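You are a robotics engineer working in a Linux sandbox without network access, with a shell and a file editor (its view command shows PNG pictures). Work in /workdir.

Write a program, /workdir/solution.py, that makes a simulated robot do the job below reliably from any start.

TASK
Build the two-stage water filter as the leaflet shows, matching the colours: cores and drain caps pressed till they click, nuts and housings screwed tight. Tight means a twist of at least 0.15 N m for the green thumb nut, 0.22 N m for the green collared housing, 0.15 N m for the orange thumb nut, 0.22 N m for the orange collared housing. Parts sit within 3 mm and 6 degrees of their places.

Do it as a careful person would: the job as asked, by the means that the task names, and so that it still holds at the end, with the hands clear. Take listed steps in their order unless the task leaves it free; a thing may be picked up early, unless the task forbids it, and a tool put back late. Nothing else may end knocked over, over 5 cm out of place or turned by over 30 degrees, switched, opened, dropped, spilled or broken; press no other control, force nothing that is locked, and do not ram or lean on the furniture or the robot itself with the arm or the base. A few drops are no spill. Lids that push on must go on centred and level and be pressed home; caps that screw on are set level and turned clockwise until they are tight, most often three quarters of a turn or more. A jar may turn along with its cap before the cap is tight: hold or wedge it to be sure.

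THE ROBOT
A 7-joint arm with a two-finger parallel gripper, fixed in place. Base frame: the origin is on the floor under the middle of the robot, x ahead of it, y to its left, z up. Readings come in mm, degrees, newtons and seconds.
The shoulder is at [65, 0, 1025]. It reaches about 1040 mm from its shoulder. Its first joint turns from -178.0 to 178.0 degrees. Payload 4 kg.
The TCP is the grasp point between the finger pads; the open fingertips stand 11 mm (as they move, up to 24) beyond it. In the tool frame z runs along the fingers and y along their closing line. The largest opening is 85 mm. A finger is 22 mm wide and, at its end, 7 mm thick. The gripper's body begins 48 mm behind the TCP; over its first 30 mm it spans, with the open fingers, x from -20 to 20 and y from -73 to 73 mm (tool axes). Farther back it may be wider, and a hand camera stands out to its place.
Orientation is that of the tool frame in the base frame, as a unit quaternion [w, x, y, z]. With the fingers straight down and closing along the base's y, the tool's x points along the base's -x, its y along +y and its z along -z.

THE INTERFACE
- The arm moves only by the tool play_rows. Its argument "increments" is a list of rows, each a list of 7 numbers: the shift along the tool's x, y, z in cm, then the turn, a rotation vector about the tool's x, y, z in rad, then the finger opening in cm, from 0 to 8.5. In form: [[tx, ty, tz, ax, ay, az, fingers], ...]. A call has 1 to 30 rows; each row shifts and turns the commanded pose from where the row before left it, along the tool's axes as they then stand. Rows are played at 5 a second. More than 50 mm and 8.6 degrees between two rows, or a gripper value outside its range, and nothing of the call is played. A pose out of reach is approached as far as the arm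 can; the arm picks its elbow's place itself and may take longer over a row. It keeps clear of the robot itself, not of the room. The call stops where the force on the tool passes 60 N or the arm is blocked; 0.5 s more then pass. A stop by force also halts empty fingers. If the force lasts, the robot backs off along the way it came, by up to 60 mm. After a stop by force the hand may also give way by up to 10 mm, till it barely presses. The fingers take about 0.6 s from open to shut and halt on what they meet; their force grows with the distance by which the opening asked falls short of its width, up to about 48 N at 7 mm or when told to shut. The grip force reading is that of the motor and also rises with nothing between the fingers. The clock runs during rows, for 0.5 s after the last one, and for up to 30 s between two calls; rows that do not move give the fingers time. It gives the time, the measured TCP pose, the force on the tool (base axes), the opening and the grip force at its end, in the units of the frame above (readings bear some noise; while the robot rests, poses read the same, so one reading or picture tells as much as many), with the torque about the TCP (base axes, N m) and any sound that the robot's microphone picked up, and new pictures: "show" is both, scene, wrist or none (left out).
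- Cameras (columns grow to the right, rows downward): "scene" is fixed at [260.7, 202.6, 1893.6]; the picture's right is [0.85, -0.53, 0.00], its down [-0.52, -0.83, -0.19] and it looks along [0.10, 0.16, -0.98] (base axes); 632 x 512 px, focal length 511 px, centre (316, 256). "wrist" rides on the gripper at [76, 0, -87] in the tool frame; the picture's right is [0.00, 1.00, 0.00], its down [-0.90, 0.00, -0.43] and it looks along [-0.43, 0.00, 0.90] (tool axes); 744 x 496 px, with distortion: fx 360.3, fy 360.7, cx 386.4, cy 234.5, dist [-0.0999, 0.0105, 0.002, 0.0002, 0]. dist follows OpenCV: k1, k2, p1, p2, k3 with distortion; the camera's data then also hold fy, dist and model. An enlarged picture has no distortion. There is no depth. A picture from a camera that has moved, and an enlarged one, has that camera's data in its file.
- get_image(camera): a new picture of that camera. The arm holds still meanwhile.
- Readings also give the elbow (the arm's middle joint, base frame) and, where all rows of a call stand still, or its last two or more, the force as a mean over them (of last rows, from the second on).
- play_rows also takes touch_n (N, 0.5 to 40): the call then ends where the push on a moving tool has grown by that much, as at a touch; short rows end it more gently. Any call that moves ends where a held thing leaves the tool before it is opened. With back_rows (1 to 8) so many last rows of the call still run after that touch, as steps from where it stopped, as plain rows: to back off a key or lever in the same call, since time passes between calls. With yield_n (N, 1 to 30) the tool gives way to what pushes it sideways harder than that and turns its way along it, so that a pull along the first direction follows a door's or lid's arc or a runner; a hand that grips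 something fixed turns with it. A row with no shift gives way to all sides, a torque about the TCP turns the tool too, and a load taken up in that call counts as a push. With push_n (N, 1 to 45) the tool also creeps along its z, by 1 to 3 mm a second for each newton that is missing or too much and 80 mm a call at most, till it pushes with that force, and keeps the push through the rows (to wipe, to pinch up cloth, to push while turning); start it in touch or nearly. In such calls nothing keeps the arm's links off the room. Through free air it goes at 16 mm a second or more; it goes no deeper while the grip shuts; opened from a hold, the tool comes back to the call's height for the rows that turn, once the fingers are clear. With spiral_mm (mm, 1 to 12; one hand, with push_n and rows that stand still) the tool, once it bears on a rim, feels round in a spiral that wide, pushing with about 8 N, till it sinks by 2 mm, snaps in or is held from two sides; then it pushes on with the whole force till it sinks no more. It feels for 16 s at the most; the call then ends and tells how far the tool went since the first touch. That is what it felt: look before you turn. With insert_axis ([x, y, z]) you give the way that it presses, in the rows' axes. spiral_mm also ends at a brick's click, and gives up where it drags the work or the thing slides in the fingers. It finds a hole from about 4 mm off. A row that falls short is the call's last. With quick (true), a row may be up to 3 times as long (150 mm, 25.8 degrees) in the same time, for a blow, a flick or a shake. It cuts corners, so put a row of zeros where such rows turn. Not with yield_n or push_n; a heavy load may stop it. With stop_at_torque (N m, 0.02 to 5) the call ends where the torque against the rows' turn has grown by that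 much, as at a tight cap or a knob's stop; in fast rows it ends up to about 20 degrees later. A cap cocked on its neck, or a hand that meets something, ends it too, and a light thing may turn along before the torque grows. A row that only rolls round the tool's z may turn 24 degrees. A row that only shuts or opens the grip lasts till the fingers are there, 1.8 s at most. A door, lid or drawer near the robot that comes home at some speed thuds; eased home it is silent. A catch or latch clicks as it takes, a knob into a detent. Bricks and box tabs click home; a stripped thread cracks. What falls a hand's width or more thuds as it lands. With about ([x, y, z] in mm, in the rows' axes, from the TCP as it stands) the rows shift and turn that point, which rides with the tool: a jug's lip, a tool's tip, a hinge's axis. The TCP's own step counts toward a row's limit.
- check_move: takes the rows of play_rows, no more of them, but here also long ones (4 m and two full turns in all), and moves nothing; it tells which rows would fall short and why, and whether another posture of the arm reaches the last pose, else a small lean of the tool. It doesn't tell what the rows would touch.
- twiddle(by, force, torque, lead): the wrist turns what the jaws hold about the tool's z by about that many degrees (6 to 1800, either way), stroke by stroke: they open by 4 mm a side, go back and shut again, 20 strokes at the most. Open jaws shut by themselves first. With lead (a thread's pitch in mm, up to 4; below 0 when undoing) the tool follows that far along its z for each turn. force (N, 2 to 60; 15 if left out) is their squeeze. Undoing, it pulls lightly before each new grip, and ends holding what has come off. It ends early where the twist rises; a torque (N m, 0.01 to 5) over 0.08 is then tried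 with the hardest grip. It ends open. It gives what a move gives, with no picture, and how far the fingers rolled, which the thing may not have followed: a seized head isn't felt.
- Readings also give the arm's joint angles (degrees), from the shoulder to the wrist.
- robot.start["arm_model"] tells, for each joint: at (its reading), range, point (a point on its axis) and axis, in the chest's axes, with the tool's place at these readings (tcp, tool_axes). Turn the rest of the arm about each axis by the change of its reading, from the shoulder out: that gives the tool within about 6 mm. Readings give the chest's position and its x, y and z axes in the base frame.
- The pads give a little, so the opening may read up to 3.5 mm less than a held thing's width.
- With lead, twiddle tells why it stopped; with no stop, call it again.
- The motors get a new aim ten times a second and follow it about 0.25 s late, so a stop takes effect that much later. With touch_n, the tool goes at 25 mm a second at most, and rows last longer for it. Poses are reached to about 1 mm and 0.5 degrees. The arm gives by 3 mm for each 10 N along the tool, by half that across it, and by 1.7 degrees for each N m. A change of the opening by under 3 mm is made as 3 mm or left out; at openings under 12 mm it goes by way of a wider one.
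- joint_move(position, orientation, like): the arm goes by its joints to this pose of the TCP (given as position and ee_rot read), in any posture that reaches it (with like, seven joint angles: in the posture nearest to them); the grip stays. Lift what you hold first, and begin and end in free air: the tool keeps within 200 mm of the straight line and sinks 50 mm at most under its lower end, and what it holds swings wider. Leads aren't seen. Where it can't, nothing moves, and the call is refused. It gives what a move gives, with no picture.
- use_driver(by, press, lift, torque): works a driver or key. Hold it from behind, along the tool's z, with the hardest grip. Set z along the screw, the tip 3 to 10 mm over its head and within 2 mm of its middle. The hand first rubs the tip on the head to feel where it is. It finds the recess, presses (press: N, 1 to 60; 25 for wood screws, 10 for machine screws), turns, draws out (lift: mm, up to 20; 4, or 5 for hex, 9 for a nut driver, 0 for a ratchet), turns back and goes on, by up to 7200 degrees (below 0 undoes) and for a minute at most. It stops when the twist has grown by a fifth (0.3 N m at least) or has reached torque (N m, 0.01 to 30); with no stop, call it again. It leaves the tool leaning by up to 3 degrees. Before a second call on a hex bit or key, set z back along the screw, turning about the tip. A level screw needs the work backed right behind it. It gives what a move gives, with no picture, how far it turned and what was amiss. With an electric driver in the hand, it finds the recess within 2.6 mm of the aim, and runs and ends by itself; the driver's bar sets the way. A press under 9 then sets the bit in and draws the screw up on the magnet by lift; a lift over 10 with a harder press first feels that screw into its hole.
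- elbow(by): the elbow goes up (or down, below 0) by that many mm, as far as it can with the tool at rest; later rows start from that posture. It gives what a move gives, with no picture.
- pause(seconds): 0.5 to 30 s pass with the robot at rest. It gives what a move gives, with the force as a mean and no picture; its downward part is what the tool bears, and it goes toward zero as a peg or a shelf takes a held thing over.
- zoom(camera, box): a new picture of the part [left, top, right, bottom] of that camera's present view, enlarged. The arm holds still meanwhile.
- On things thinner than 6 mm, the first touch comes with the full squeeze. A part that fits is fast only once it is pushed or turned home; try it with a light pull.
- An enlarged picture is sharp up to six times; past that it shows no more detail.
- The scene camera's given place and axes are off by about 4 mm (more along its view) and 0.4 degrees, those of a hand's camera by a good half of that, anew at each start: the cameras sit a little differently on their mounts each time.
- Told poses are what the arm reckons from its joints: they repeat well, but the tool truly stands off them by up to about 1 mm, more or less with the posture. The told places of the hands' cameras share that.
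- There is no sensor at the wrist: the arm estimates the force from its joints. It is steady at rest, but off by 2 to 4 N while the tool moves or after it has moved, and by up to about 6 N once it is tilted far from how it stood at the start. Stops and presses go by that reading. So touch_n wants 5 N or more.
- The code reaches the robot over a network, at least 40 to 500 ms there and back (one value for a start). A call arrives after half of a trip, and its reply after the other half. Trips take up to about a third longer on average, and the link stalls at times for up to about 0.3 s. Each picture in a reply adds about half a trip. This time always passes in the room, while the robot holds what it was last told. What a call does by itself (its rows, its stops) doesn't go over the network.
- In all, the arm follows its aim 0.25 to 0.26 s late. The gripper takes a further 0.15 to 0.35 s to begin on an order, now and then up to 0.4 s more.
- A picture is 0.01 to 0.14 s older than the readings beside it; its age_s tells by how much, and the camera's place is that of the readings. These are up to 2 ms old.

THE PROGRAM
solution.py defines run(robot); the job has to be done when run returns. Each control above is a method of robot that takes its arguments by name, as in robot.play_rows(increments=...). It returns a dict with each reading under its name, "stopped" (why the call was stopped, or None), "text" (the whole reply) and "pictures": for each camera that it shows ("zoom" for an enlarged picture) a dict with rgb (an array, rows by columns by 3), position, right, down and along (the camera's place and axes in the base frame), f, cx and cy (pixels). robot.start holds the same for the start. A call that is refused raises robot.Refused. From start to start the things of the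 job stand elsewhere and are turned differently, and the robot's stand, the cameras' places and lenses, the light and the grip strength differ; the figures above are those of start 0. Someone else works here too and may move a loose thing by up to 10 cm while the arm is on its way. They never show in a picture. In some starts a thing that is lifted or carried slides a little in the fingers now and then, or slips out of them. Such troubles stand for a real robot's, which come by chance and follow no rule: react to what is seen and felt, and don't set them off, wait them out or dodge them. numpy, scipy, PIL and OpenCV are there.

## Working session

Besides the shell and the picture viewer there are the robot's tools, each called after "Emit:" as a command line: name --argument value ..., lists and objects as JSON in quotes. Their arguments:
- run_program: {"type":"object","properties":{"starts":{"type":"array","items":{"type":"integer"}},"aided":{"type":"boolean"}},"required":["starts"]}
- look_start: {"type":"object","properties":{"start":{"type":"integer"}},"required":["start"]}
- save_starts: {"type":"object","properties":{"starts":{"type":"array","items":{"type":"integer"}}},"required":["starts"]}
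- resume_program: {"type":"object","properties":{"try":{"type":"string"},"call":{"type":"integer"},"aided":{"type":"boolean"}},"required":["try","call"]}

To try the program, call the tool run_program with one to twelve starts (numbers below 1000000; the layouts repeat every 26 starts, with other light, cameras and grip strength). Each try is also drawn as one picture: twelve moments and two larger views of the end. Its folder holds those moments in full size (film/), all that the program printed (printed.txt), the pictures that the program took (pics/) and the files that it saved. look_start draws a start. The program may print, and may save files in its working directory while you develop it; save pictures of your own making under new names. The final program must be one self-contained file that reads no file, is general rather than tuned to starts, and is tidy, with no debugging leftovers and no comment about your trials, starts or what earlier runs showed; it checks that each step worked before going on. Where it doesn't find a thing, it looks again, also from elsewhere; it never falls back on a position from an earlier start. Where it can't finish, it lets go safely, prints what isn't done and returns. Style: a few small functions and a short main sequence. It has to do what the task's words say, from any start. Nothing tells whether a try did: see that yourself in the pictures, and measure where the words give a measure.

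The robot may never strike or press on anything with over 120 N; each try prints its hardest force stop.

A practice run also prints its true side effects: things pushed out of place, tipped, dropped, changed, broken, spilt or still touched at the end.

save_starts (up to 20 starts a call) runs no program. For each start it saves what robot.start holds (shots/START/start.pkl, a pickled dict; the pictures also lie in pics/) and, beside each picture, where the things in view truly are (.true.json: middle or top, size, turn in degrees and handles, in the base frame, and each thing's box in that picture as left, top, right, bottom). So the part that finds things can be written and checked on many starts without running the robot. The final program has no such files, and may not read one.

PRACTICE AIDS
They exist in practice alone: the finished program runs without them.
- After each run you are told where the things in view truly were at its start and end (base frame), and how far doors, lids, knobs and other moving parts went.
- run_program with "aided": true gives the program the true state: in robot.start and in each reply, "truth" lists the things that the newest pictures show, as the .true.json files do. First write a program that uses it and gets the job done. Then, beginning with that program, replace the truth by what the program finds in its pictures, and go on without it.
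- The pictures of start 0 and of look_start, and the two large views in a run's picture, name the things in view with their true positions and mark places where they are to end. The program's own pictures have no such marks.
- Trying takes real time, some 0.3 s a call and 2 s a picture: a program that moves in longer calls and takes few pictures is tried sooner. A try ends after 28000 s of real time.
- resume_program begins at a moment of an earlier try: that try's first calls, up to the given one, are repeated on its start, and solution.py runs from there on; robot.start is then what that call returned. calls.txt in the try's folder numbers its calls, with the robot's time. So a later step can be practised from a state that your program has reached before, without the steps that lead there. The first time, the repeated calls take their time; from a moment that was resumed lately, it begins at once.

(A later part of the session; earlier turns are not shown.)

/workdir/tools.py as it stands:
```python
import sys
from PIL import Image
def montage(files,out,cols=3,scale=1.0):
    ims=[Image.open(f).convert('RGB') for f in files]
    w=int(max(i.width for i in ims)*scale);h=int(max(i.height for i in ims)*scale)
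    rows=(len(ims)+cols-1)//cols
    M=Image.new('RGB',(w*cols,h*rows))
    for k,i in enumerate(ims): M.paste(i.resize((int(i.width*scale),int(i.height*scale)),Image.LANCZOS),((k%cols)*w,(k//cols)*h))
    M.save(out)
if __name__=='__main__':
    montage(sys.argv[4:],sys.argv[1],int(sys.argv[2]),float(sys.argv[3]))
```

Emit:
run_program --starts '[13,14,15,16,17,18,19,20,21,22,23,24]'

```text
start 13: the program ran to its end; ended at 1948 s after 617 calls; force stops 0; side effects: none; picture: runs/060_start13/film.png
truly, at the start (base frame, mm): housing seal middle [406.0, 231.0, 760.0], turned -44.0 degrees; white felt pad middle [0.0, 526.0, 745.0], turned -52.0 degrees; black carbon disc middle [303.0, 660.0, 745.0], turned -21.0 degrees; white felt pad middle [-60.0, 600.0, 745.0], turned -136.0 degrees; black carbon disc middle [93.0, 557.0, 745.0], turned 90.0 degrees; white felt pad middle [5.0, 804.0, 745.0], turned 137.0 degrees; housing seal middle [472.0, 167.0, 760.0], turned -44.0 degrees; yellow strainer disc middle [18.0, 623.0, 744.0], turned 123.0 degrees; blue softener ring middle [245.0, 349.0, 746.0], turned -123.0 degrees; blue softener ring middle [189.0, 595.0, 746.0], turned -133.0 degrees; blue softener ring middle [174.0, 412.0, 746.0], turned -162.0 degrees; yellow strainer disc middle [96.0, 758.0, 744.0], turned -136.0 degrees; green core tube middle [285.0, 270.0, 752.0], turned -176.0 degrees; green thumb nut middle [472.0, 459.0, 745.0], turned -10.0 degrees; green collared housing middle [578.0, 419.0, 768.0], turned 32.0 degrees; red drain cap middle [71.0, 477.0, 747.0], turned 48.0 degrees
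truly, at the end (base frame, mm): housing seal middle [270.0, 487.0, 786.0], turned -51.0 degrees; white felt pad middle [271.0, 486.0, 828.0], turned -54.0 degrees; black carbon disc middle [270.0, 487.0, 838.0], turned -23.0 degrees; white felt pad middle [270.0, 487.0, 808.0], turned -132.0 degrees; black carbon disc middle [270.0, 487.0, 818.0], turned 82.0 degrees; white felt pad middle [271.0, 486.0, 848.0], turned 136.0 degrees; housing seal middle [345.0, 412.0, 786.0], turned -46.0 degrees; yellow strainer disc middle [344.0, 412.0, 807.0], turned 119.0 degrees; blue softener ring middle [345.0, 411.0, 839.0], turned -128.0 degrees; blue softener ring middle [344.0, 411.0, 817.0], turned -135.0 degrees; blue softener ring middle [345.0, 411.0, 828.0], turned -167.0 degrees; yellow strainer disc middle [345.0, 412.0, 849.0], turned -144.0 degrees; green core tube middle [270.0, 486.0, 827.0], turned -93.0 degrees; green thumb nut middle [270.0, 486.0, 858.0], turned -110.0 degrees; green collared housing middle [270.0, 486.0, 837.0], turned 153.0 degrees; red drain cap middle [345.0, 412.0, 884.0], turned 48.0 degrees
Trouble with the blue disc of the orange stage: the fingers missed the blue disc.
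Trouble with the orange housing of the orange stage: the turning stopped: the grip shut on nothing.
The filter is built.

start 14: the program ran to its end; ended at 855 s after 409 calls; force stops 0; side effects: none; picture: runs/060_start14/film.png
truly, at the start (base frame, mm): housing seal middle [498.0, 309.0, 760.0], turned -45.0 degrees; white felt pad middle [69.0, 658.0, 745.0], turned 153.0 degrees; black carbon disc middle [320.0, 424.0, 745.0], turned 161.0 degrees; white felt pad middle [248.0, 864.0, 745.0], turned 50.0 degrees; black carbon disc middle [262.0, 672.0, 745.0], turned -78.0 degrees; white felt pad middle [285.0, 486.0, 745.0], turned 57.0 degrees; housing seal middle [563.0, 244.0, 760.0], turned -45.0 degrees; yellow strainer disc middle [436.0, 654.0, 744.0], turned 16.0 degrees; blue softener ring middle [353.0, 357.0, 746.0], turned -49.0 degrees; blue softener ring middle [304.0, 620.0, 746.0], turned -55.0 degrees; blue softener ring middle [97.0, 735.0, 746.0], turned 144.0 degrees; yellow strainer disc middle [125.0, 612.0, 744.0], turned -102.0 degrees; green core tube middle [456.0, 187.0, 752.0], turned -112.0 degrees; green thumb nut middle [374.0, 278.0, 745.0], turned 136.0 degrees; green collared housing middle [729.0, 369.0, 768.0], turned 25.0 degrees; red drain cap middle [461.0, 577.0, 747.0], turned 77.0 degrees
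truly, at the end (base frame, mm): housing seal middle [376.0, 522.0, 786.0], turned -53.0 degrees; white felt pad middle [376.0, 523.0, 808.0], turned 156.0 degrees; black carbon disc middle [377.0, 522.0, 838.0], turned 162.0 degrees; white felt pad middle [248.0, 864.0, 745.0], turned 50.0 degrees; black carbon disc middle [376.0, 523.0, 818.0], turned -79.0 degrees; white felt pad middle [376.0, 522.0, 828.0], turned 55.0 degrees; housing seal middle [452.0, 447.0, 786.0], turned -48.0 degrees; yellow strainer disc middle [436.0, 654.0, 744.0], turned 16.0 degrees; blue softener ring middle [452.0, 447.0, 828.0], turned -48.0 degrees; blue softener ring middle [451.0, 448.0, 817.0], turned -58.0 degrees; blue softener ring middle [452.0, 447.0, 839.0], turned 141.0 degrees; yellow strainer disc middle [451.0, 448.0, 807.0], turned -102.0 degrees; green core tube middle [376.0, 522.0, 827.0], turned 110.0 degrees; green thumb nut middle [374.0, 278.0, 745.0], turned 136.0 degrees; green collared housing middle [729.0, 369.0, 768.0], turned 25.0 degrees; red drain cap middle [461.0, 577.0, 747.0], turned 77.0 degrees
Trouble with the white disc of the green stage: the white disc is out of reach.
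Trouble with the white disc of the green stage: the white disc is out of reach.
Trouble with the white disc of the green stage: the white disc is out of reach.
Trouble with the white disc of the green stage: the white disc is out of reach.
Trouble with the white disc of the green stage: the white disc is out of reach.
Trouble with the white disc of the green stage: the white disc is out of reach.
Trouble with the white disc of the green stage: the white disc is out of reach.
Trouble with the white disc of the green stage: the white disc is out of reach.
Stopped: the white disc of the green stage could not be fitted. Not done:
  the white disc of the green stage
  the yellow disc of the orange stage
  the green nut of the green stage
  the orange nut of the orange stage
  the green housing of the green stage
  the orange housing of the orange stage
  the red cap of the green stage
  the red cap of the orange stage

start 15: the program ran to its end; ended at 1805 s after 652 calls; force stops 0; side effects: none; picture: runs/060_start15/film.png
truly, at the start (base frame, mm): housing seal middle [514.0, 316.0, 760.0], turned -45.0 degrees; white felt pad middle [560.0, 513.0, 745.0], turned 36.0 degrees; black carbon disc middle [242.0, 594.0, 745.0], turned -43.0 degrees; white felt pad middle [474.0, 587.0, 745.0], turned -9.0 degrees; black carbon disc middle [205.0, 647.0, 745.0], turned 164.0 degrees; white felt pad middle [394.0, 702.0, 745.0], turned -71.0 degrees; housing seal middle [579.0, 251.0, 760.0], turned -45.0 degrees; yellow strainer disc middle [309.0, 809.0, 744.0], turned -124.0 degrees; blue softener ring middle [328.0, 625.0, 746.0], turned -69.0 degrees; blue softener ring middle [279.0, 712.0, 746.0], turned -129.0 degrees; blue softener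 ring middle [296.0, 343.0, 746.0], turned 44.0 degrees; yellow strainer disc middle [124.0, 611.0, 744.0], turned 41.0 degrees; green core tube middle [421.0, 586.0, 754.0], turned -82.0 degrees; green thumb nut middle [108.0, 703.0, 745.0], turned -128.0 degrees; green collared housing middle [365.0, 309.0, 768.0], turned 52.0 degrees; red drain cap middle [713.0, 353.0, 747.0], turned 169.0 degrees
truly, at the end (base frame, mm): housing seal middle [376.0, 523.0, 786.0], turned -46.0 degrees; white felt pad middle [376.0, 523.0, 828.0], turned 50.0 degrees; black carbon disc middle [377.0, 522.0, 838.0], turned -44.0 degrees; white felt pad middle [376.0, 521.0, 808.0], turned -20.0 degrees; black carbon disc middle [377.0, 522.0, 818.0], turned 157.0 degrees; white felt pad middle [376.0, 522.0, 848.0], turned -70.0 degrees; housing seal middle [451.0, 447.0, 786.0], turned 96.0 degrees; yellow strainer disc middle [451.0, 447.0, 849.0], turned -121.0 degrees; blue softener ring middle [451.0, 448.0, 817.0], turned -69.0 degrees; blue softener ring middle [451.0, 447.0, 839.0], turned -133.0 degrees; blue softener ring middle [452.0, 447.0, 828.0], turned 44.0 degrees; green core tube middle [376.0, 522.0, 827.0], turned 161.0 degrees; green thumb nut middle [376.0, 522.0, 858.0], turned 137.0 degrees; green collared housing middle [376.0, 522.0, 837.0], turned 175.0 degrees; red drain cap middle [451.0, 447.0, 884.0], turned 168.0 degrees; orange thumb nut middle [451.0, 447.0, 858.0], turned 38.0 degrees
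Trouble with the white disc of the green stage: the white disc slipped from the fingers.
Trouble with the white disc of the green stage: the white disc slipped from the fingers.
The filter is built.

start 16: the program ran to its end; ended at 4315 s after 718 calls; force stops 0; side effects: none; picture: runs/060_start16/film.png
truly, at the start (base frame, mm): housing seal middle [505.0, 204.0, 760.0], turned -38.0 degrees; white felt pad middle [315.0, 453.0, 745.0], turned 36.0 degrees; black carbon disc middle [283.0, 622.0, 745.0], turned 41.0 degrees; white felt pad middle [546.0, 519.0, 745.0], turned -143.0 degrees; black carbon disc middle [163.0, 560.0, 745.0], turned 168.0 degrees; white felt pad middle [422.0, 373.0, 745.0], turned 50.0 degrees; housing seal middle [577.0, 147.0, 760.0], turned -38.0 degrees; yellow strainer disc middle [152.0, 644.0, 744.0], turned -117.0 degrees; blue softener ring middle [240.0, 528.0, 746.0], turned -24.0 degrees; blue softener ring middle [369.0, 625.0, 746.0], turned -37.0 degrees; blue softener ring middle [263.0, 698.0, 746.0], turned 90.0 degrees; yellow strainer disc middle [474.0, 598.0, 744.0], turned -55.0 degrees; green core tube middle [713.0, 37.0, 752.0], turned -48.0 degrees; green thumb nut middle [409.0, 721.0, 745.0], turned -49.0 degrees; green collared housing middle [402.0, 268.0, 768.0], turned -8.0 degrees; red drain cap middle [562.0, 457.0, 747.0], turned 69.0 degrees
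truly, at the end (base frame, mm): housing seal middle [412.0, 487.0, 786.0], turned -41.0 degrees; white felt pad middle [411.0, 487.0, 808.0], turned 32.0 degrees; black carbon disc middle [412.0, 486.0, 838.0], turned 45.0 degrees; white felt pad middle [412.0, 486.0, 828.0], turned -139.0 degrees; black carbon disc middle [411.0, 487.0, 818.0], turned 172.0 degrees; white felt pad middle [411.0, 486.0, 848.0], turned 66.0 degrees; housing seal middle [487.0, 412.0, 788.0], turned -39.0 degrees; yellow strainer disc middle [487.0, 412.0, 807.0], turned -124.0 degrees; blue softener ring middle [486.0, 412.0, 817.0], turned -34.0 degrees; blue softener ring middle [486.0, 412.0, 828.0], turned -71.0 degrees; blue softener ring middle [486.0, 411.0, 839.0], turned 45.0 degrees; yellow strainer disc middle [486.0, 411.0, 849.0], turned 61.0 degrees; green core tube middle [412.0, 486.0, 827.0], turned -71.0 degrees; green thumb nut middle [412.0, 486.0, 858.0], turned -174.0 degrees; green collared housing middle [402.0, 268.0, 768.0], turned -8.0 degrees; red drain cap middle [562.0, 457.0, 747.0], turned 69.0 degrees
Trouble with the white disc of the green stage: the fingers missed the white disc.
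Trouble with the white disc of the green stage: the fingers missed the white disc.
Trouble with the orange nut of the orange stage: the orange nut does not go into its place.
Trouble with the orange nut of the orange stage: the orange nut does not screw down tight.
Trouble with the orange nut of the orange stage: the orange nut does not screw down tight.
Trouble with the orange nut of the orange stage: the orange nut does not screw down tight.
Trouble with the orange nut of the orange stage: the orange nut does not screw down tight.
Trouble with the orange nut of the orange stage: the orange nut does not screw down tight.
Trouble with the orange nut of the orange stage: the orange nut does not screw down tight.
Trouble with the orange nut of the orange stage: the orange nut does not screw down tight.
Stopped: the orange nut of the orange stage could not be fitted. Not done:
  the orange nut of the orange stage
  the green housing of the green stage
  the orange housing of the orange stage
  the red cap of the green stage
  the red cap of the orange stage

start 17: the program ran to its end; ended at 1683 s after 592 calls; force stops 0; side effects: none; picture: runs/060_start17/film.png
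truly, at the start (base frame, mm): housing seal middle [254.0, -547.0, 760.0], turned -142.0 degrees; white felt pad middle [581.0, -143.0, 745.0], turned -172.0 degrees; black carbon disc middle [570.0, -526.0, 745.0], turned 56.0 degrees; white felt pad middle [306.0, -428.0, 745.0], turned -26.0 degrees; black carbon disc middle [434.0, -264.0, 745.0], turned 178.0 degrees; white felt pad middle [592.0, -392.0, 745.0], turned 94.0 degrees; housing seal middle [181.0, -603.0, 760.0], turned -142.0 degrees; yellow strainer disc middle [519.0, -346.0, 744.0], turned -120.0 degrees; blue softener ring middle [623.0, -74.0, 746.0], turned -119.0 degrees; blue softener ring middle [750.0, -251.0, 746.0], turned -108.0 degrees; blue softener ring middle [589.0, -308.0, 746.0], turned -123.0 degrees; yellow strainer disc middle [619.0, -225.0, 744.0], turned -80.0 degrees; green core tube middle [416.0, -566.0, 754.0], turned -121.0 degrees; green thumb nut middle [667.0, -280.0, 745.0], turned 139.0 degrees; green collared housing middle [385.0, -775.0, 768.0], turned 169.0 degrees; red drain cap middle [378.0, -350.0, 747.0], turned -114.0 degrees
truly, at the end (base frame, mm): housing seal middle [377.0, -522.0, 786.0], turned -149.0 degrees; white felt pad middle [452.0, -448.0, 828.0], turned -171.0 degrees; black carbon disc middle [452.0, -447.0, 838.0], turned 55.0 degrees; white felt pad middle [451.0, -448.0, 808.0], turned -37.0 degrees; black carbon disc middle [452.0, -447.0, 818.0], turned 169.0 degrees; white felt pad middle [451.0, -447.0, 848.0], turned 94.0 degrees; housing seal middle [452.0, -447.0, 786.0], turned -143.0 degrees; blue softener ring middle [376.0, -522.0, 817.0], turned -120.0 degrees; blue softener ring middle [375.0, -522.0, 839.0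], turned -109.0 degrees; blue softener ring middle [376.0, -522.0, 828.0], turned -125.0 degrees; yellow strainer disc middle [376.0, -521.0, 849.0], turned -77.0 degrees; green core tube middle [451.0, -447.0, 827.0], turned 24.0 degrees; green thumb nut middle [451.0, -447.0, 858.0], turned 50.0 degrees; green collared housing middle [451.0, -447.0, 837.0], turned 12.0 degrees; red drain cap middle [376.0, -522.0, 884.0], turned -114.0 degrees; orange thumb nut middle [376.0, -522.0, 858.0], turned -16.0 degrees
Trouble with the black disc of the green stage: the fingers missed the black disc.
The filter is built.

start 18: the program ran to its end; ended at 1775 s after 552 calls; force stops 0; side effects: none; picture: runs/060_start18/film.png
truly, at the start (base frame, mm): housing seal middle [424.0, 248.0, 760.0], turned -35.0 degrees; white felt pad middle [110.0, 731.0, 745.0], turned 67.0 degrees; black carbon disc middle [-45.0, 658.0, 745.0], turned 169.0 degrees; white felt pad middle [191.0, 360.0, 745.0], turned 42.0 degrees; black carbon disc middle [78.0, 518.0, 745.0], turned 158.0 degrees; white felt pad middle [301.0, 637.0, 745.0], turned -40.0 degrees; housing seal middle [499.0, 194.0, 760.0], turned -35.0 degrees; yellow strainer disc middle [95.0, 598.0, 744.0], turned -97.0 degrees; blue softener ring middle [168.0, 554.0, 746.0], turned 56.0 degrees; blue softener ring middle [-75.0, 729.0, 746.0], turned 155.0 degrees; blue softener ring middle [396.0, 492.0, 746.0], turned -28.0 degrees; yellow strainer disc middle [179.0, 642.0, 744.0], turned -108.0 degrees; green core tube middle [709.0, 298.0, 752.0], turned -171.0 degrees; green thumb nut middle [448.0, 529.0, 745.0], turned -82.0 degrees; green collared housing middle [391.0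, 127.0, 768.0], turned -134.0 degrees; red drain cap middle [206.0, 304.0, 747.0], turned 70.0 degrees
truly, at the end (base frame, mm): housing seal middle [306.0, 452.0, 786.0], turned -34.0 degrees; white felt pad middle [306.0, 451.0, 848.0], turned 64.0 degrees; black carbon disc middle [306.0, 452.0, 818.0], turned 168.0 degrees; white felt pad middle [305.0, 451.0, 808.0], turned 42.0 degrees; black carbon disc middle [305.0, 452.0, 838.0], turned 152.0 degrees; white felt pad middle [306.0, 451.0, 828.0], turned -42.0 degrees; housing seal middle [380.0, 376.0, 786.0], turned 2.0 degrees; yellow strainer disc middle [381.0, 377.0, 807.0], turned -95.0 degrees; blue softener ring middle [380.0, 376.0, 817.0], turned 56.0 degrees; blue softener ring middle [381.0, 377.0, 839.0], turned 156.0 degrees; blue softener ring middle [381.0, 377.0, 828.0], turned -26.0 degrees; yellow strainer disc middle [380.0, 377.0, 849.0], turned -108.0 degrees; green core tube middle [305.0, 451.0, 827.0], turned 131.0 degrees; green thumb nut middle [305.0, 451.0, 858.0], turned 174.0 degrees; green collared housing middle [305.0, 451.0, 837.0], turned 159.0 degrees; red drain cap middle [380.0, 376.0, 884.0], turned 74.0 degrees
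The filter is built.

start 19: the program ran to its end; ended at 1640 s after 554 calls; force stops 0; side effects: none; picture: runs/060_start19/film.png
truly, at the start (base frame, mm): housing seal middle [475.0, 288.0, 760.0], turned -45.0 degrees; white felt pad middle [30.0, 648.0, 745.0], turned -63.0 degrees; black carbon disc middle [94.0, 581.0, 745.0], turned -149.0 degrees; white felt pad middle [242.0, 429.0, 745.0], turned 54.0 degrees; black carbon disc middle [238.0, 560.0, 745.0], turned -15.0 degrees; white felt pad middle [422.0, 555.0, 745.0], turned -7.0 degrees; housing seal middle [540.0, 223.0, 760.0], turned -45.0 degrees; yellow strainer disc middle [266.0, 700.0, 744.0], turned 178.0 degrees; blue softener ring middle [98.0, 776.0, 746.0], turned 160.0 degrees; blue softener ring middle [-33.0, 616.0, 746.0], turned -124.0 degrees; blue softener ring middle [147.0, 672.0, 746.0], turned 128.0 degrees; yellow strainer disc middle [182.0, 470.0, 744.0], turned 8.0 degrees; green core tube middle [740.0, 380.0, 752.0], turned 137.0 degrees; green thumb nut middle [296.0, 392.0, 745.0], turned 56.0 degrees; green collared housing middle [557.0, 419.0, 768.0], turned -118.0 degrees; red drain cap middle [258.0, 319.0, 747.0], turned -8.0 degrees
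truly, at the end (base frame, mm): housing seal middle [341.0, 487.0, 786.0], turned -47.0 degrees; white felt pad middle [341.0, 487.0, 808.0], turned -61.0 degrees; black carbon disc middle [341.0, 487.0, 818.0], turned -149.0 degrees; white felt pad middle [342.0, 486.0, 828.0], turned 48.0 degrees; black carbon disc middle [341.0, 487.0, 838.0], turned -17.0 degrees; white felt pad middle [341.0, 487.0, 848.0], turned -19.0 degrees; housing seal middle [416.0, 412.0, 786.0], turned -43.0 degrees; yellow strainer disc middle [416.0, 411.0, 849.0], turned 179.0 degrees; blue softener ring middle [417.0, 411.0, 839.0], turned 160.0 degrees; blue softener ring middle [415.0, 411.0, 817.0], turned -126.0 degrees; blue softener ring middle [417.0, 411.0, 828.0], turned 127.0 degrees; yellow strainer disc middle [415.0, 411.0, 807.0], turned 9.0 degrees; green core tube middle [341.0, 486.0, 827.0], turned -171.0 degrees; green thumb nut middle [341.0, 486.0, 858.0], turned -111.0 degrees; green collared housing middle [341.0, 486.0, 837.0], turned 116.0 degrees; red drain cap middle [416.0, 412.0, 884.0], turned -8.0 degrees
The filter is built.

start 20: the program ran to its end; ended at 899 s after 424 calls; force stops 0; side effects: none; picture: runs/060_start20/film.png
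truly, at the start (base frame, mm): housing seal middle [486.0, -27.0, 760.0], turned -81.0 degrees; white felt pad middle [709.0, 273.0, 745.0], turned 74.0 degrees; black carbon disc middle [536.0, 480.0, 745.0], turned 133.0 degrees; white felt pad middle [496.0, 112.0, 745.0], turned 177.0 degrees; black carbon disc middle [632.0, 458.0, 745.0], turned 17.0 degrees; white felt pad middle [522.0, 609.0, 745.0], turned 79.0 degrees; housing seal middle [501.0, -117.0, 760.0], turned -81.0 degrees; yellow strainer disc middle [728.0, 598.0, 744.0], turned 43.0 degrees; blue softener ring middle [567.0, 335.0, 746.0], turned -87.0 degrees; blue softener ring middle [468.0, 230.0, 746.0], turned -9.0 degrees; blue softener ring middle [478.0, 307.0, 746.0], turned 144.0 degrees; yellow strainer disc middle [622.0, 341.0, 744.0], turned 93.0 degrees; green core tube middle [766.0, -226.0, 752.0], turned -19.0 degrees; green thumb nut middle [410.0, -59.0, 745.0], turned 21.0 degrees; green collared housing middle [528.0, -277.0, 768.0], turned -133.0 degrees; red drain cap middle [405.0, -114.0, 747.0], turned -29.0 degrees
truly, at the end (base frame, mm): housing seal middle [586.0, 203.0, 786.0], turned -81.0 degrees; white felt pad middle [585.0, 203.0, 808.0], turned 74.0 degrees; black carbon disc middle [586.0, 203.0, 818.0], turned 133.0 degrees; white felt pad middle [584.0, 204.0, 828.0], turned 166.0 degrees; black carbon disc middle [585.0, 204.0, 838.0], turned 22.0 degrees; white felt pad middle [585.0, 204.0, 848.0], turned 77.0 degrees; housing seal middle [585.0, 97.0, 786.0], turned -79.0 degrees; yellow strainer disc middle [728.0, 598.0, 744.0], turned 43.0 degrees; blue softener ring middle [585.0, 98.0, 839.0], turned -88.0 degrees; blue softener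 ring middle [585.0, 97.0, 828.0], turned -15.0 degrees; blue softener ring middle [585.0, 97.0, 817.0], turned 143.0 degrees; yellow strainer disc middle [585.0, 96.0, 807.0], turned 83.0 degrees; green core tube middle [585.0, 203.0, 827.0], turned 152.0 degrees; green thumb nut middle [410.0, -59.0, 745.0], turned 21.0 degrees; green collared housing middle [528.0, -277.0, 768.0], turned -133.0 degrees; red drain cap middle [405.0, -114.0, 747.0], turned -29.0 degrees
Trouble with the yellow disc of the orange stage: the yellow disc is out of reach.
Trouble with the yellow disc of the orange stage: the yellow disc is out of reach.
Trouble with the yellow disc of the orange stage: the yellow disc is out of reach.
Trouble with the yellow disc of the orange stage: the yellow disc is out of reach.
Trouble with the yellow disc of the orange stage: the yellow disc is out of reach.
Trouble with the yellow disc of the orange stage: the yellow disc is out of reach.
Trouble with the yellow disc of the orange stage: the yellow disc is out of reach.
Trouble with the yellow disc of the orange stage: the yellow disc is out of reach.
Stopped: the yellow disc of the orange stage could not be fitted. Not done:
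  the yellow disc of the orange stage
  the green nut of the green stage
  the orange nut of the orange stage
  the green housing of the green stage
  the orange housing of the orange stage
  the red cap of the green stage
  the red cap of the orange stage

start 21: the program ran to its end; ended at 1808 s after 631 calls; force stops 0; side effects: none; picture: runs/060_start21/film.png
truly, at the start (base frame, mm): housing seal middle [467.0, 293.0, 760.0], turned -50.0 degrees; white felt pad middle [229.0, 357.0, 745.0], turned 101.0 degrees; black carbon disc middle [323.0, 696.0, 745.0], turned -131.0 degrees; white felt pad middle [258.0, 583.0, 745.0], turned 14.0 degrees; black carbon disc middle [208.0, 791.0, 745.0], turned 153.0 degrees; white felt pad middle [214.0, 506.0, 745.0], turned 165.0 degrees; housing seal middle [526.0, 223.0, 760.0], turned -50.0 degrees; yellow strainer disc middle [14.0, 596.0, 744.0], turned 96.0 degrees; blue softener ring middle [42.0, 702.0, 746.0], turned 172.0 degrees; blue softener ring middle [142.0, 827.0, 746.0], turned -95.0 degrees; blue softener ring middle [434.0, 528.0, 746.0], turned 77.0 degrees; yellow strainer disc middle [264.0, 429.0, 744.0], turned -169.0 degrees; green core tube middle [672.0, 172.0, 752.0], turned 20.0 degrees; green thumb nut middle [315.0, 377.0, 745.0], turned -112.0 degrees; green collared housing middle [635.0, 391.0, 768.0], turned -103.0 degrees; red drain cap middle [312.0, 308.0, 747.0], turned -163.0 degrees
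truly, at the end (base frame, mm): housing seal middle [341.0, 487.0, 786.0], turned -53.0 degrees; white felt pad middle [341.0, 486.0, 808.0], turned 110.0 degrees; black carbon disc middle [341.0, 487.0, 818.0], turned -131.0 degrees; white felt pad middle [341.0, 487.0, 828.0], turned 14.0 degrees; black carbon disc middle [341.0, 487.0, 838.0], turned 152.0 degrees; white felt pad middle [341.0, 487.0, 848.0], turned 164.0 degrees; housing seal middle [416.0, 412.0, 786.0], turned -51.0 degrees; blue softener ring middle [416.0, 412.0, 828.0], turned 150.0 degrees; blue softener ring middle [416.0, 412.0, 839.0], turned -93.0 degrees; blue softener ring middle [416.0, 411.0, 817.0], turned 101.0 degrees; yellow strainer disc middle [416.0, 411.0, 849.0], turned -171.0 degrees; green core tube middle [341.0, 486.0, 827.0], turned 144.0 degrees; green thumb nut middle [341.0, 486.0, 858.0], turned 167.0 degrees; green collared housing middle [341.0, 486.0, 837.0], turned 124.0 degrees; red drain cap middle [416.0, 412.0, 884.0], turned -163.0 degrees; orange thumb nut middle [416.0, 412.0, 858.0], turned -176.0 degrees
Trouble with the yellow disc of the orange stage: the fingers missed the yellow disc.
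Trouble with the blue disc of the orange stage: the arm stopped in row 10: the held thing left the tool.
Trouble with the blue disc of the orange stage: the blue disc slipped from the fingers.
The filter is built.

start 22: the program ran to its end; ended at 1604 s after 570 calls; force stops 0; side effects: none; picture: runs/060_start22/film.png
truly, at the start (base frame, mm): housing seal middle [547.0, 182.0, 760.0], turned -73.0 degrees; white felt pad middle [188.0, 417.0, 745.0], turned 79.0 degrees; black carbon disc middle [359.0, 740.0, 745.0], turned 93.0 degrees; white felt pad middle [256.0, 449.0, 745.0], turned -16.0 degrees; black carbon disc middle [395.0, 620.0, 745.0], turned 88.0 degrees; white felt pad middle [393.0, 221.0, 745.0], turned -40.0 degrees; housing seal middle [575.0, 95.0, 760.0], turned -73.0 degrees; yellow strainer disc middle [206.0, 511.0, 744.0], turned -7.0 degrees; blue softener ring middle [597.0, 355.0, 746.0], turned 126.0 degrees; blue softener ring middle [370.0, 495.0, 746.0], turned -2.0 degrees; blue softener ring middle [312.0, 402.0, 746.0], turned -39.0 degrees; yellow strainer disc middle [525.0, 522.0, 744.0], turned 161.0 degrees; green core tube middle [823.0, 124.0, 752.0], turned -142.0 degrees; green thumb nut middle [436.0, 266.0, 745.0], turned -70.0 degrees; green collared housing middle [829.0, 295.0, 768.0], turned 125.0 degrees; red drain cap middle [615.0, 445.0, 747.0], turned 35.0 degrees
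truly, at the end (base frame, mm): housing seal middle [447.0, 381.0, 786.0], turned -75.0 degrees; white felt pad middle [447.0, 381.0, 848.0], turned 82.0 degrees; black carbon disc middle [447.0, 381.0, 838.0], turned 92.0 degrees; white felt pad middle [446.0, 381.0, 828.0], turned -15.0 degrees; black carbon disc middle [447.0, 380.0, 818.0], turned 88.0 degrees; white felt pad middle [446.0, 381.0, 808.0], turned -31.0 degrees; housing seal middle [522.0, 306.0, 786.0], turned -78.0 degrees; yellow strainer disc middle [522.0, 305.0, 849.0], turned -8.0 degrees; blue softener ring middle [522.0, 305.0, 817.0], turned 125.0 degrees; blue softener ring middle [522.0, 306.0, 839.0], turned -2.0 degrees; blue softener ring middle [521.0, 305.0, 828.0], turned -39.0 degrees; green core tube middle [447.0, 380.0, 827.0], turned 116.0 degrees; green thumb nut middle [447.0, 380.0, 858.0], turned 147.0 degrees; green collared housing middle [447.0, 380.0, 837.0], turned 176.0 degrees; red drain cap middle [447.0, 380.0, 884.0], turned 42.0 degrees; orange core tube middle [522.0, 305.0, 827.0], turned 176.0 degrees
The filter is built.

start 23: the program ran to its end; ended at 530 s after 187 calls; force stops 0; side effects: none; picture: runs/060_start23/film.png
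truly, at the start (base frame, mm): housing seal middle [430.0, 190.0, 760.0], turned -43.0 degrees; white felt pad middle [335.0, 528.0, 745.0], turned 38.0 degrees; black carbon disc middle [177.0, 573.0, 745.0], turned 1.0 degrees; white felt pad middle [93.0, 587.0, 745.0], turned 142.0 degrees; black carbon disc middle [127.0, 826.0, 745.0], turned -18.0 degrees; white felt pad middle [96.0, 493.0, 745.0], turned 46.0 degrees; housing seal middle [497.0, 127.0, 760.0], turned -43.0 degrees; yellow strainer disc middle [102.0, 713.0, 744.0], turned -146.0 degrees; blue softener ring middle [337.0, 169.0, 746.0], turned -38.0 degrees; blue softener ring middle [311.0, 601.0, 746.0], turned -42.0 degrees; blue softener ring middle [-38.0, 558.0, 746.0], turned 24.0 degrees; yellow strainer disc middle [264.0, 542.0, 744.0], turned -57.0 degrees; green core tube middle [231.0, 300.0, 752.0], turned -120.0 degrees; green thumb nut middle [166.0, 352.0, 745.0], turned 116.0 degrees; green collared housing middle [550.0, 319.0, 768.0], turned -131.0 degrees; red drain cap middle [136.0, 458.0, 747.0], turned -155.0 degrees
truly, at the end (base frame, mm): housing seal middle [306.0, 451.0, 786.0], turned -45.0 degrees; white felt pad middle [335.0, 528.0, 745.0], turned 38.0 degrees; black carbon disc middle [177.0, 573.0, 745.0], turned 1.0 degrees; white felt pad middle [93.0, 587.0, 745.0], turned 142.0 degrees; black carbon disc middle [127.0, 826.0, 745.0], turned -18.0 degrees; white felt pad middle [96.0, 493.0, 745.0], turned 46.0 degrees; housing seal middle [473.0, 226.0, 760.0], turned -59.0 degrees; yellow strainer disc middle [102.0, 713.0, 744.0], turned -146.0 degrees; blue softener ring middle [337.0, 169.0, 746.0], turned -38.0 degrees; blue softener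 ring middle [311.0, 601.0, 746.0], turned -42.0 degrees; blue softener ring middle [-38.0, 558.0, 746.0], turned 24.0 degrees; yellow strainer disc middle [264.0, 542.0, 744.0], turned -57.0 degrees; green core tube middle [231.0, 300.0, 752.0], turned -120.0 degrees; green thumb nut middle [166.0, 352.0, 745.0], turned 116.0 degrees; green collared housing middle [550.0, 319.0, 768.0], turned -131.0 degrees; red drain cap middle [136.0, 458.0, 747.0], turned -155.0 degrees
Trouble with the black seal of the orange stage: the arm stopped in row 9: the held thing left the tool.
Trouble with the black seal of the orange stage: the fingers have no room.
Trouble with the black seal of the orange stage: the fingers have no room.
Trouble with the black seal of the orange stage: the fingers have no room.
Trouble with the black seal of the orange stage: the fingers have no room.
Trouble with the black seal of the orange stage: the fingers have no room.
Trouble with the black seal of the orange stage: the fingers have no room.
Trouble with the black seal of the orange stage: the fingers have no room.
Stopped: the black seal of the orange stage could not be fitted. Not done:
  the black seal of the orange stage
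  the green core of the green stage
  the orange core of the orange stage
  the white disc of the green stage
  the yellow disc of the orange stage
  the black disc of the green stage
  the blue disc of the orange stage
  the white disc of the green stage
  the blue disc of the orange stage
  the black disc of the green stage
  the blue disc of the orange stage
  the white disc of the green stage
  the yellow disc of the orange stage
  the green nut of the green stage
  the orange nut of the orange stage
  the green housing of the green stage
  the orange housing of the orange stage
  the red cap of the green stage
  the red cap of the orange stage

start 24: the program ran to its end; ended at 1654 s after 595 calls; force stops 0; side effects: none; picture: runs/060_start24/film.png
truly, at the start (base frame, mm): housing seal middle [506.0, 285.0, 760.0], turned -43.0 degrees; white felt pad middle [93.0, 594.0, 745.0], turned -125.0 degrees; black carbon disc middle [129.0, 661.0, 745.0], turned -178.0 degrees; white felt pad middle [301.0, 659.0, 745.0], turned 70.0 degrees; black carbon disc middle [163.0, 422.0, 745.0], turned -47.0 degrees; white felt pad middle [369.0, 606.0, 745.0], turned 85.0 degrees; housing seal middle [573.0, 223.0, 760.0], turned -43.0 degrees; yellow strainer disc middle [191.0, 634.0, 744.0], turned 129.0 degrees; blue softener ring middle [395.0, 299.0, 746.0], turned -119.0 degrees; blue softener ring middle [266.0, 500.0, 746.0], turned -77.0 degrees; blue softener ring middle [148.0, 502.0, 746.0], turned 160.0 degrees; yellow strainer disc middle [12.0, 663.0, 744.0], turned -144.0 degrees; green core tube middle [725.0, 131.0, 752.0], turned -44.0 degrees; green thumb nut middle [465.0, 486.0, 745.0], turned -71.0 degrees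; green collared housing middle [720.0, 392.0, 768.0], turned -46.0 degrees; red drain cap middle [480.0, 581.0, 747.0], turned 111.0 degrees
truly, at the end (base frame, mm): housing seal middle [452.0, 376.0, 786.0], turned -46.0 degrees; white felt pad middle [376.0, 452.0, 808.0], turned -125.0 degrees; black carbon disc middle [376.0, 451.0, 818.0], turned -179.0 degrees; white felt pad middle [376.0, 451.0, 828.0], turned 73.0 degrees; black carbon disc middle [375.0, 451.0, 838.0], turned -48.0 degrees; white felt pad middle [376.0, 451.0, 848.0], turned 83.0 degrees; housing seal middle [377.0, 451.0, 786.0], turned -43.0 degrees; yellow strainer disc middle [451.0, 376.0, 849.0], turned 129.0 degrees; blue softener ring middle [452.0, 376.0, 839.0], turned -118.0 degrees; blue softener ring middle [451.0, 376.0, 828.0], turned -76.0 degrees; blue softener ring middle [451.0, 377.0, 817.0], turned 159.0 degrees; green core tube middle [376.0, 451.0, 827.0], turned -37.0 degrees; green thumb nut middle [376.0, 451.0, 858.0], turned 176.0 degrees; green collared housing middle [376.0, 451.0, 837.0], turned 161.0 degrees; red drain cap middle [376.0, 451.0, 884.0], turned 110.0 degrees; orange thumb nut middle [451.0, 376.0, 858.0], turned -165.0 degrees
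Trouble with the white disc of the green stage: the fingers missed the white disc.
The filter is built.
```

```bash
cd /workdir; cat runs/060_start14/printed.txt | head -3; python3 - <<'E'
import json,glob
for s in (14,20):
    print(s, open(f'runs/060_start{s}/calls.txt').read().split('\n')[:2])
E
ls runs/060_start16/pics | grep -v json | tail -40 | tr '\n' ' '; sed -n '470,560p' runs/060_start16/calls.txt | tr '\n' ';'
```

```text
Trouble with the white disc of the green stage: the white disc is out of reach.
Trouble with the white disc of the green stage: the white disc is out of reach.
Trouble with the white disc of the green stage: the white disc is out of reach.
14 ['1 1.1 s play_rows', '2 7.9 s joint_move']
20 ['1 1.1 s play_rows', '2 9.0 s joint_move']
381_zoom.png 388_zoom.png 397_zoom.png 399_wrist.png 400_zoom.png 408_zoom.png 414_zoom.png 417_zoom.png 427_zoom.png 429_wrist.png 430_zoom.png 436_zoom.png 444_zoom.png 446_wrist.png 447_zoom.png 457_zoom.png 468_zoom.png 487_zoom.png 489_wrist.png 490_zoom.png 497_zoom.png 508_wrist.png 509_zoom.png 535_zoom.png 537_wrist.png 538_zoom.png 546_zoom.png 556_zoom.png 587_zoom.png 589_zoom.png 622_zoom.png 624_zoom.png 657_zoom.png 659_zoom.png 691_zoom.png 694_zoom.png 726_zoom.png 728_zoom.png 757_zoom.png 759_zoom.png 470 1136.4 s play_rows;471 1139.4 s play_rows;472 1140.9 s play_rows;473 1142.3 s play_rows;474 1143.4 s play_rows;475 1144.8 s play_rows;476 1146.3 s play_rows;477 1147.7 s play_rows;478 1151.4 s joint_move;479 1155.3 s play_rows;480 1155.4 s zoom;481 1160.1 s play_rows;482 1160.2 s get_image;483 1161.5 s zoom;484 1163.5 s play_rows;485 1164.5 s play_rows;486 1167.2 s play_rows;487 1168.7 s play_rows;488 1170.5 s play_rows;489 1174.7 s play_rows;490 1174.8 s zoom;491 1176.0 s play_rows;492 1177.1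 s play_rows;493 1178.1 s play_rows;494 1179.2 s play_rows;495 1180.7 s play_rows;496 1183.5 s play_rows;497 1184.9 s play_rows;498 1186.4 s play_rows;499 1189.0 s play_rows;500 1189.2 s zoom;501 1192.8 s play_rows;502 1194.0 s play_rows;503 1195.7 s play_rows;504 1245.5 s twiddle;505 1246.5 s play_rows;506 1305.4 s twiddle;507 1306.5 s play_rows;508 1366.2 s twiddle;509 1367.3 s play_rows;510 1426.5 s twiddle;511 1427.5 s play_rows;512 1486.4 s twiddle;513 1487.4 s play_rows;514 1546.6 s twiddle;515 1547.7 s play_rows;516 1606.2 s twiddle;517 1607.3 s play_rows;518 1609.5 s play_rows;519 1617.8 s joint_move;520 1620.5 s play_rows;521 1621.5 s play_rows;522 1622.6 s play_rows;523 1624.0 s play_rows;524 1625.3 s play_rows;525 1630.7 s joint_move;526 1632.9 s play_rows;527 1633.0 s zoom;528 1635.1 s play_rows;529 1635.2 s zoom;530 1640.6 s play_rows;531 1641.9 s play_rows;532 1642.9 s play_rows;533 1644.0 s play_rows;534 1645.6 s play_rows;535 1695.4 s twiddle;536 1696.4 s play_rows;537 1755.7 s twiddle;538 1756.8 s play_rows;539 1815.9 s twiddle;540 1817.0 s play_rows;541 1876.3 s twiddle;542 1877.3 s play_rows;543 1936.3 s twiddle;544 1937.3 s play_rows;545 1996.8 s twiddle;546 1997.9 s play_rows;547 2056.7 s twiddle;548 2057.8 s play_rows;549 2060.0 s play_rows;550 2066.0 s joint_move;551 2068.7 s play_rows;552 2069.7 s play_rows;553 2070.8 s play_rows;554 2072.2 s play_rows;555 2073.5 s play_rows;556 2076.7 s joint_move;557 2079.0 s play_rows;558 2079.1 s zoom;559 2081.2 s play_rows;560 2081.3 s zoom;
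```

View /workdir/runs/060_start16/film.png

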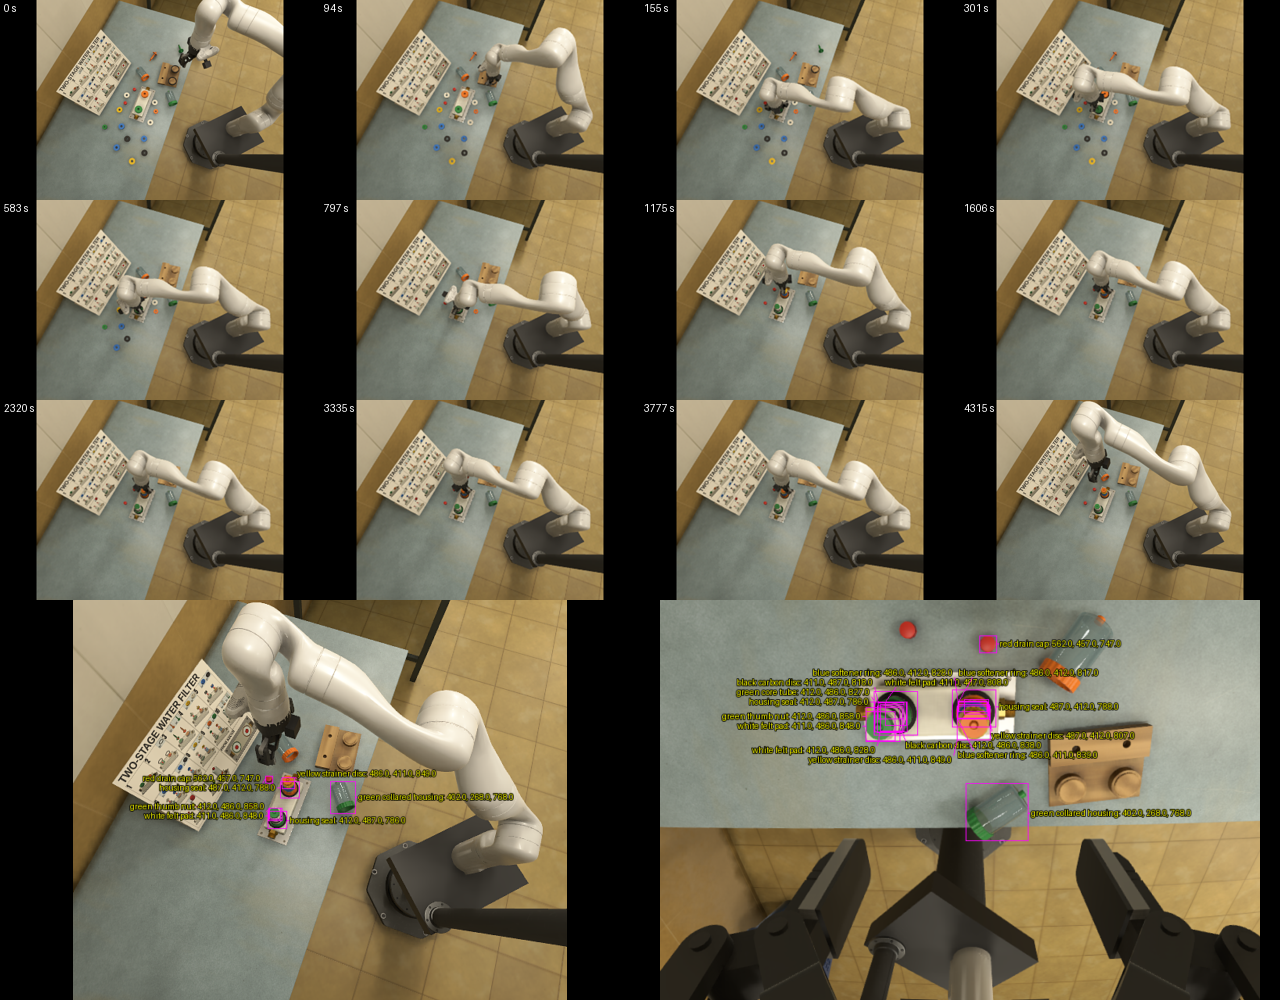

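```bash
cd /workdir && P=runs/060_start16/pics; python3 tools.py /tmp/m.png 4 0.45 $P/430_zoom.png $P/436_zoom.png $P/444_zoom.png $P/447_zoom.png $P/457_zoom.png $P/468_zoom.png $P/487_zoom.png $P/490_zoom.png $P/497_zoom.png $P/509_zoom.png $P/535_zoom.png $P/538_zoom.png $P/546_zoom.png $P/556_zoom.png $P/587_zoom.png $P/759_zoom.png; sed -n '395,470p' runs/060_start16/calls.txt | tr '\n' ';' | sed 's/play_rows/p/g'
```

```text
395 769.3 s zoom;396 773.2 s p;397 773.4 s get_image;398 774.5 s zoom;399 777.2 s p;400 778.3 s p;401 779.3 s p;402 780.4 s p;403 781.4 s p;404 784.0 s p;405 785.5 s p;406 787.3 s p;407 790.8 s p;408 790.9 s zoom;409 792.2 s p;410 793.3 s p;411 794.4 s p;412 795.4 s p;413 796.8 s p;414 814.3 s p;415 816.2 s p;416 817.6 s p;417 820.9 s p;418 821.0 s zoom;419 825.4 s p;420 826.7 s p;421 828.3 s p;422 878.6 s twiddle;423 879.7 s p;424 941.5 s twiddle;425 942.5 s p;426 1004.3 s twiddle;427 1005.4 s p;428 1030.6 s twiddle;429 1031.7 s p;430 1045.0 s twiddle;431 1047.0 s p;432 1049.3 s joint_move;433 1052.1 s p;434 1052.3 s zoom;435 1055.2 s p;436 1055.4 s get_image;437 1057.0 s zoom;438 1059.0 s p;439 1061.7 s p;440 1063.1 s p;441 1065.0 s p;442 1067.8 s p;443 1068.0 s zoom;444 1069.2 s p;445 1070.3 s p;446 1071.3 s p;447 1072.6 s p;448 1074.2 s p;449 1079.7 s p;450 1082.8 s p;451 1084.1 s p;452 1085.5 s p;453 1088.1 s p;454 1088.2 s get_image;455 1089.4 s zoom;456 1098.2 s p;457 1099.2 s p;458 1101.8 s p;459 1103.3 s p;460 1105.1 s p;461 1111.0 s p;462 1113.9 s p;463 1115.9 s p;464 1117.4 s p;465 1123.3 s p;466 1124.3 s p;467 1127.0 s p;468 1128.6 s p;469 1130.5 s p;470 1136.4 s p;
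```

View /tmp/m.png

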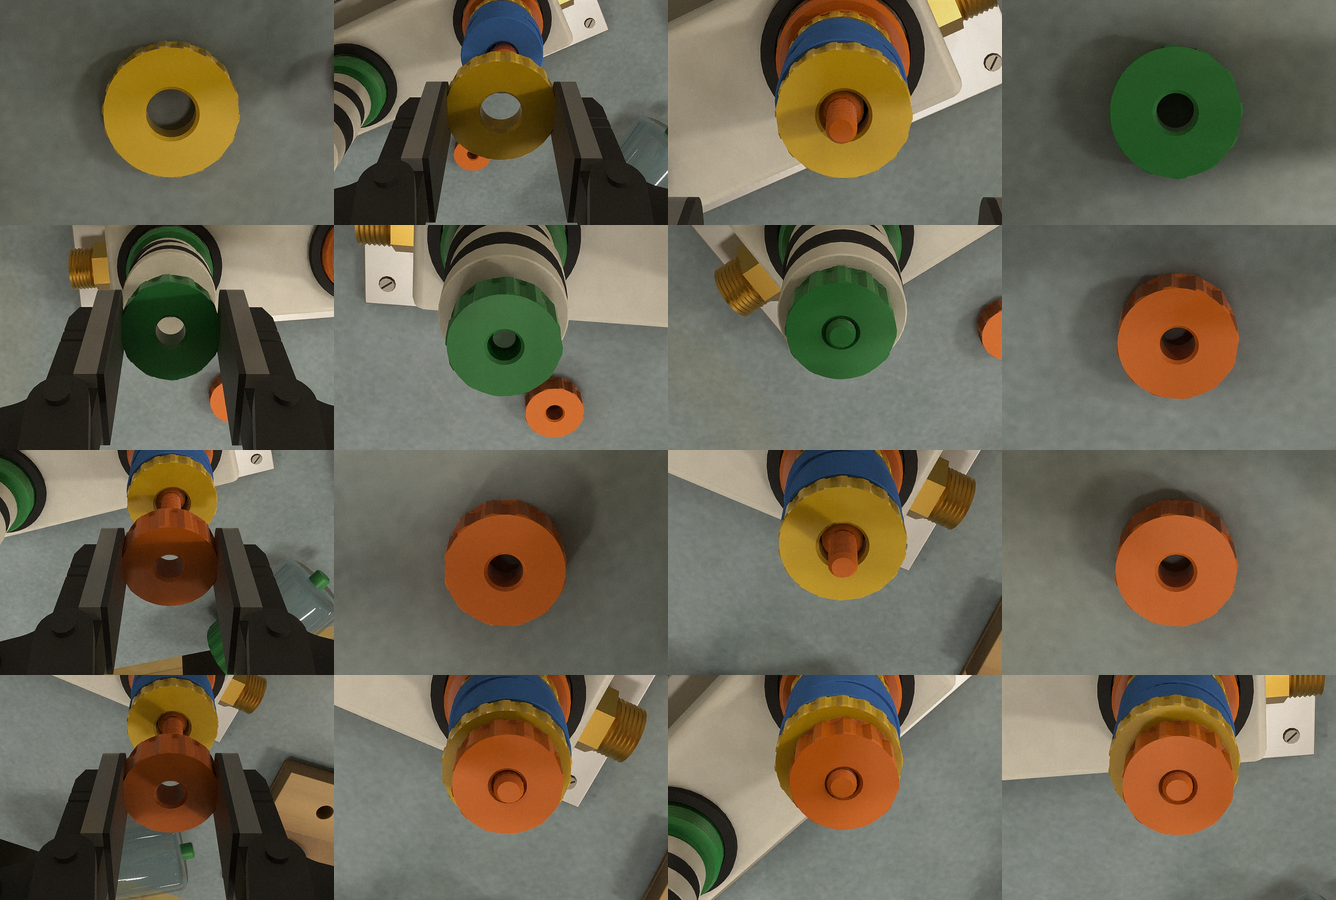

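```bash
cd /workdir && P=runs/060_start23/pics; ls $P | grep -v json | tail -32 | tr '\n' ' '; echo; Q=runs/060_start13/pics; ls $Q | grep -v json | tail -26 | tr '\n' ' '; echo; sed -n '530,590p' runs/060_start13/calls.txt | tr '\n' ';' | sed 's/play_rows/p/g'; python3 tools.py /tmp/m.png 4 0.45 $(ls $P/*.png | tail -4) $(ls $Q/*.png | tail -20 | head -12)
```

```text
100_zoom.png 108_zoom.png 127_zoom.png 130_wrist.png 132_wrist.png 135_wrist.png 136_zoom.png 137_zoom.png 146_zoom.png 148_wrist.png 149_zoom.png 150_zoom.png 159_zoom.png 161_wrist.png 162_zoom.png 163_zoom.png 171_zoom.png 174_wrist.png 175_zoom.png 176_zoom.png 184_zoom.png 187_wrist.png 188_zoom.png 189_zoom.png 197_zoom.png 200_wrist.png 201_zoom.png 202_zoom.png 210_zoom.png 213_wrist.png 215_zoom.png 216_zoom.png 
499_zoom.png 507_zoom.png 516_zoom.png 534_zoom.png 536_wrist.png 537_zoom.png 547_zoom.png 556_zoom.png 570_zoom.png 572_wrist.png 573_zoom.png 581_zoom.png 590_zoom.png 607_zoom.png 609_zoom.png 622_zoom.png 624_wrist.png 625_zoom.png 631_zoom.png 637_zoom.png 647_zoom.png 649_wrist.png 650_zoom.png 656_zoom.png 663_zoom.png 675_zoom.png 
530 1627.1 s zoom;531 1631.6 s p;532 1633.0 s p;533 1634.8 s p;534 1684.2 s twiddle;535 1685.5 s p;536 1748.1 s twiddle;537 1749.3 s p;538 1767.7 s twiddle;539 1768.9 s p;540 1770.5 s p;541 1772.2 s p;542 1774.1 s p;543 1779.2 s joint_move;544 1783.2 s p;545 1783.6 s zoom;546 1785.8 s p;547 1786.2 s zoom;548 1793.1 s p;549 1794.6 s p;550 1795.8 s p;551 1797.0 s p;552 1798.2 s p;553 1800.1 s p;554 1814.5 s twiddle;555 1815.8 s p;556 1827.8 s twiddle;557 1830.2 s p;558 1832.1 s joint_move;559 1836.8 s p;560 1837.1 s zoom;561 1840.5 s p;562 1840.8 s get_image;563 1842.6 s zoom;564 1845.0 s p;565 1847.8 s p;566 1849.7 s p;567 1851.7 s p;568 1854.7 s p;569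 1855.0 s zoom;570 1856.5 s p;571 1858.4 s p;572 1860.0 s p;573 1861.6 s p;574 1864.5 s p;575 1864.8 s zoom;576 1867.1 s p;577 1868.5 s p;578 1869.8 s p;579 1871.2 s p;580 1873.9 s p;581 1875.9 s p;582 1877.6 s p;583 1880.8 s p;584 1881.2 s zoom;585 1885.4 s p;586 1885.8 s get_image;587 1887.0 s zoom;588 1889.4 s p;589 1892.3 s p;590 1893.9 s p;
```

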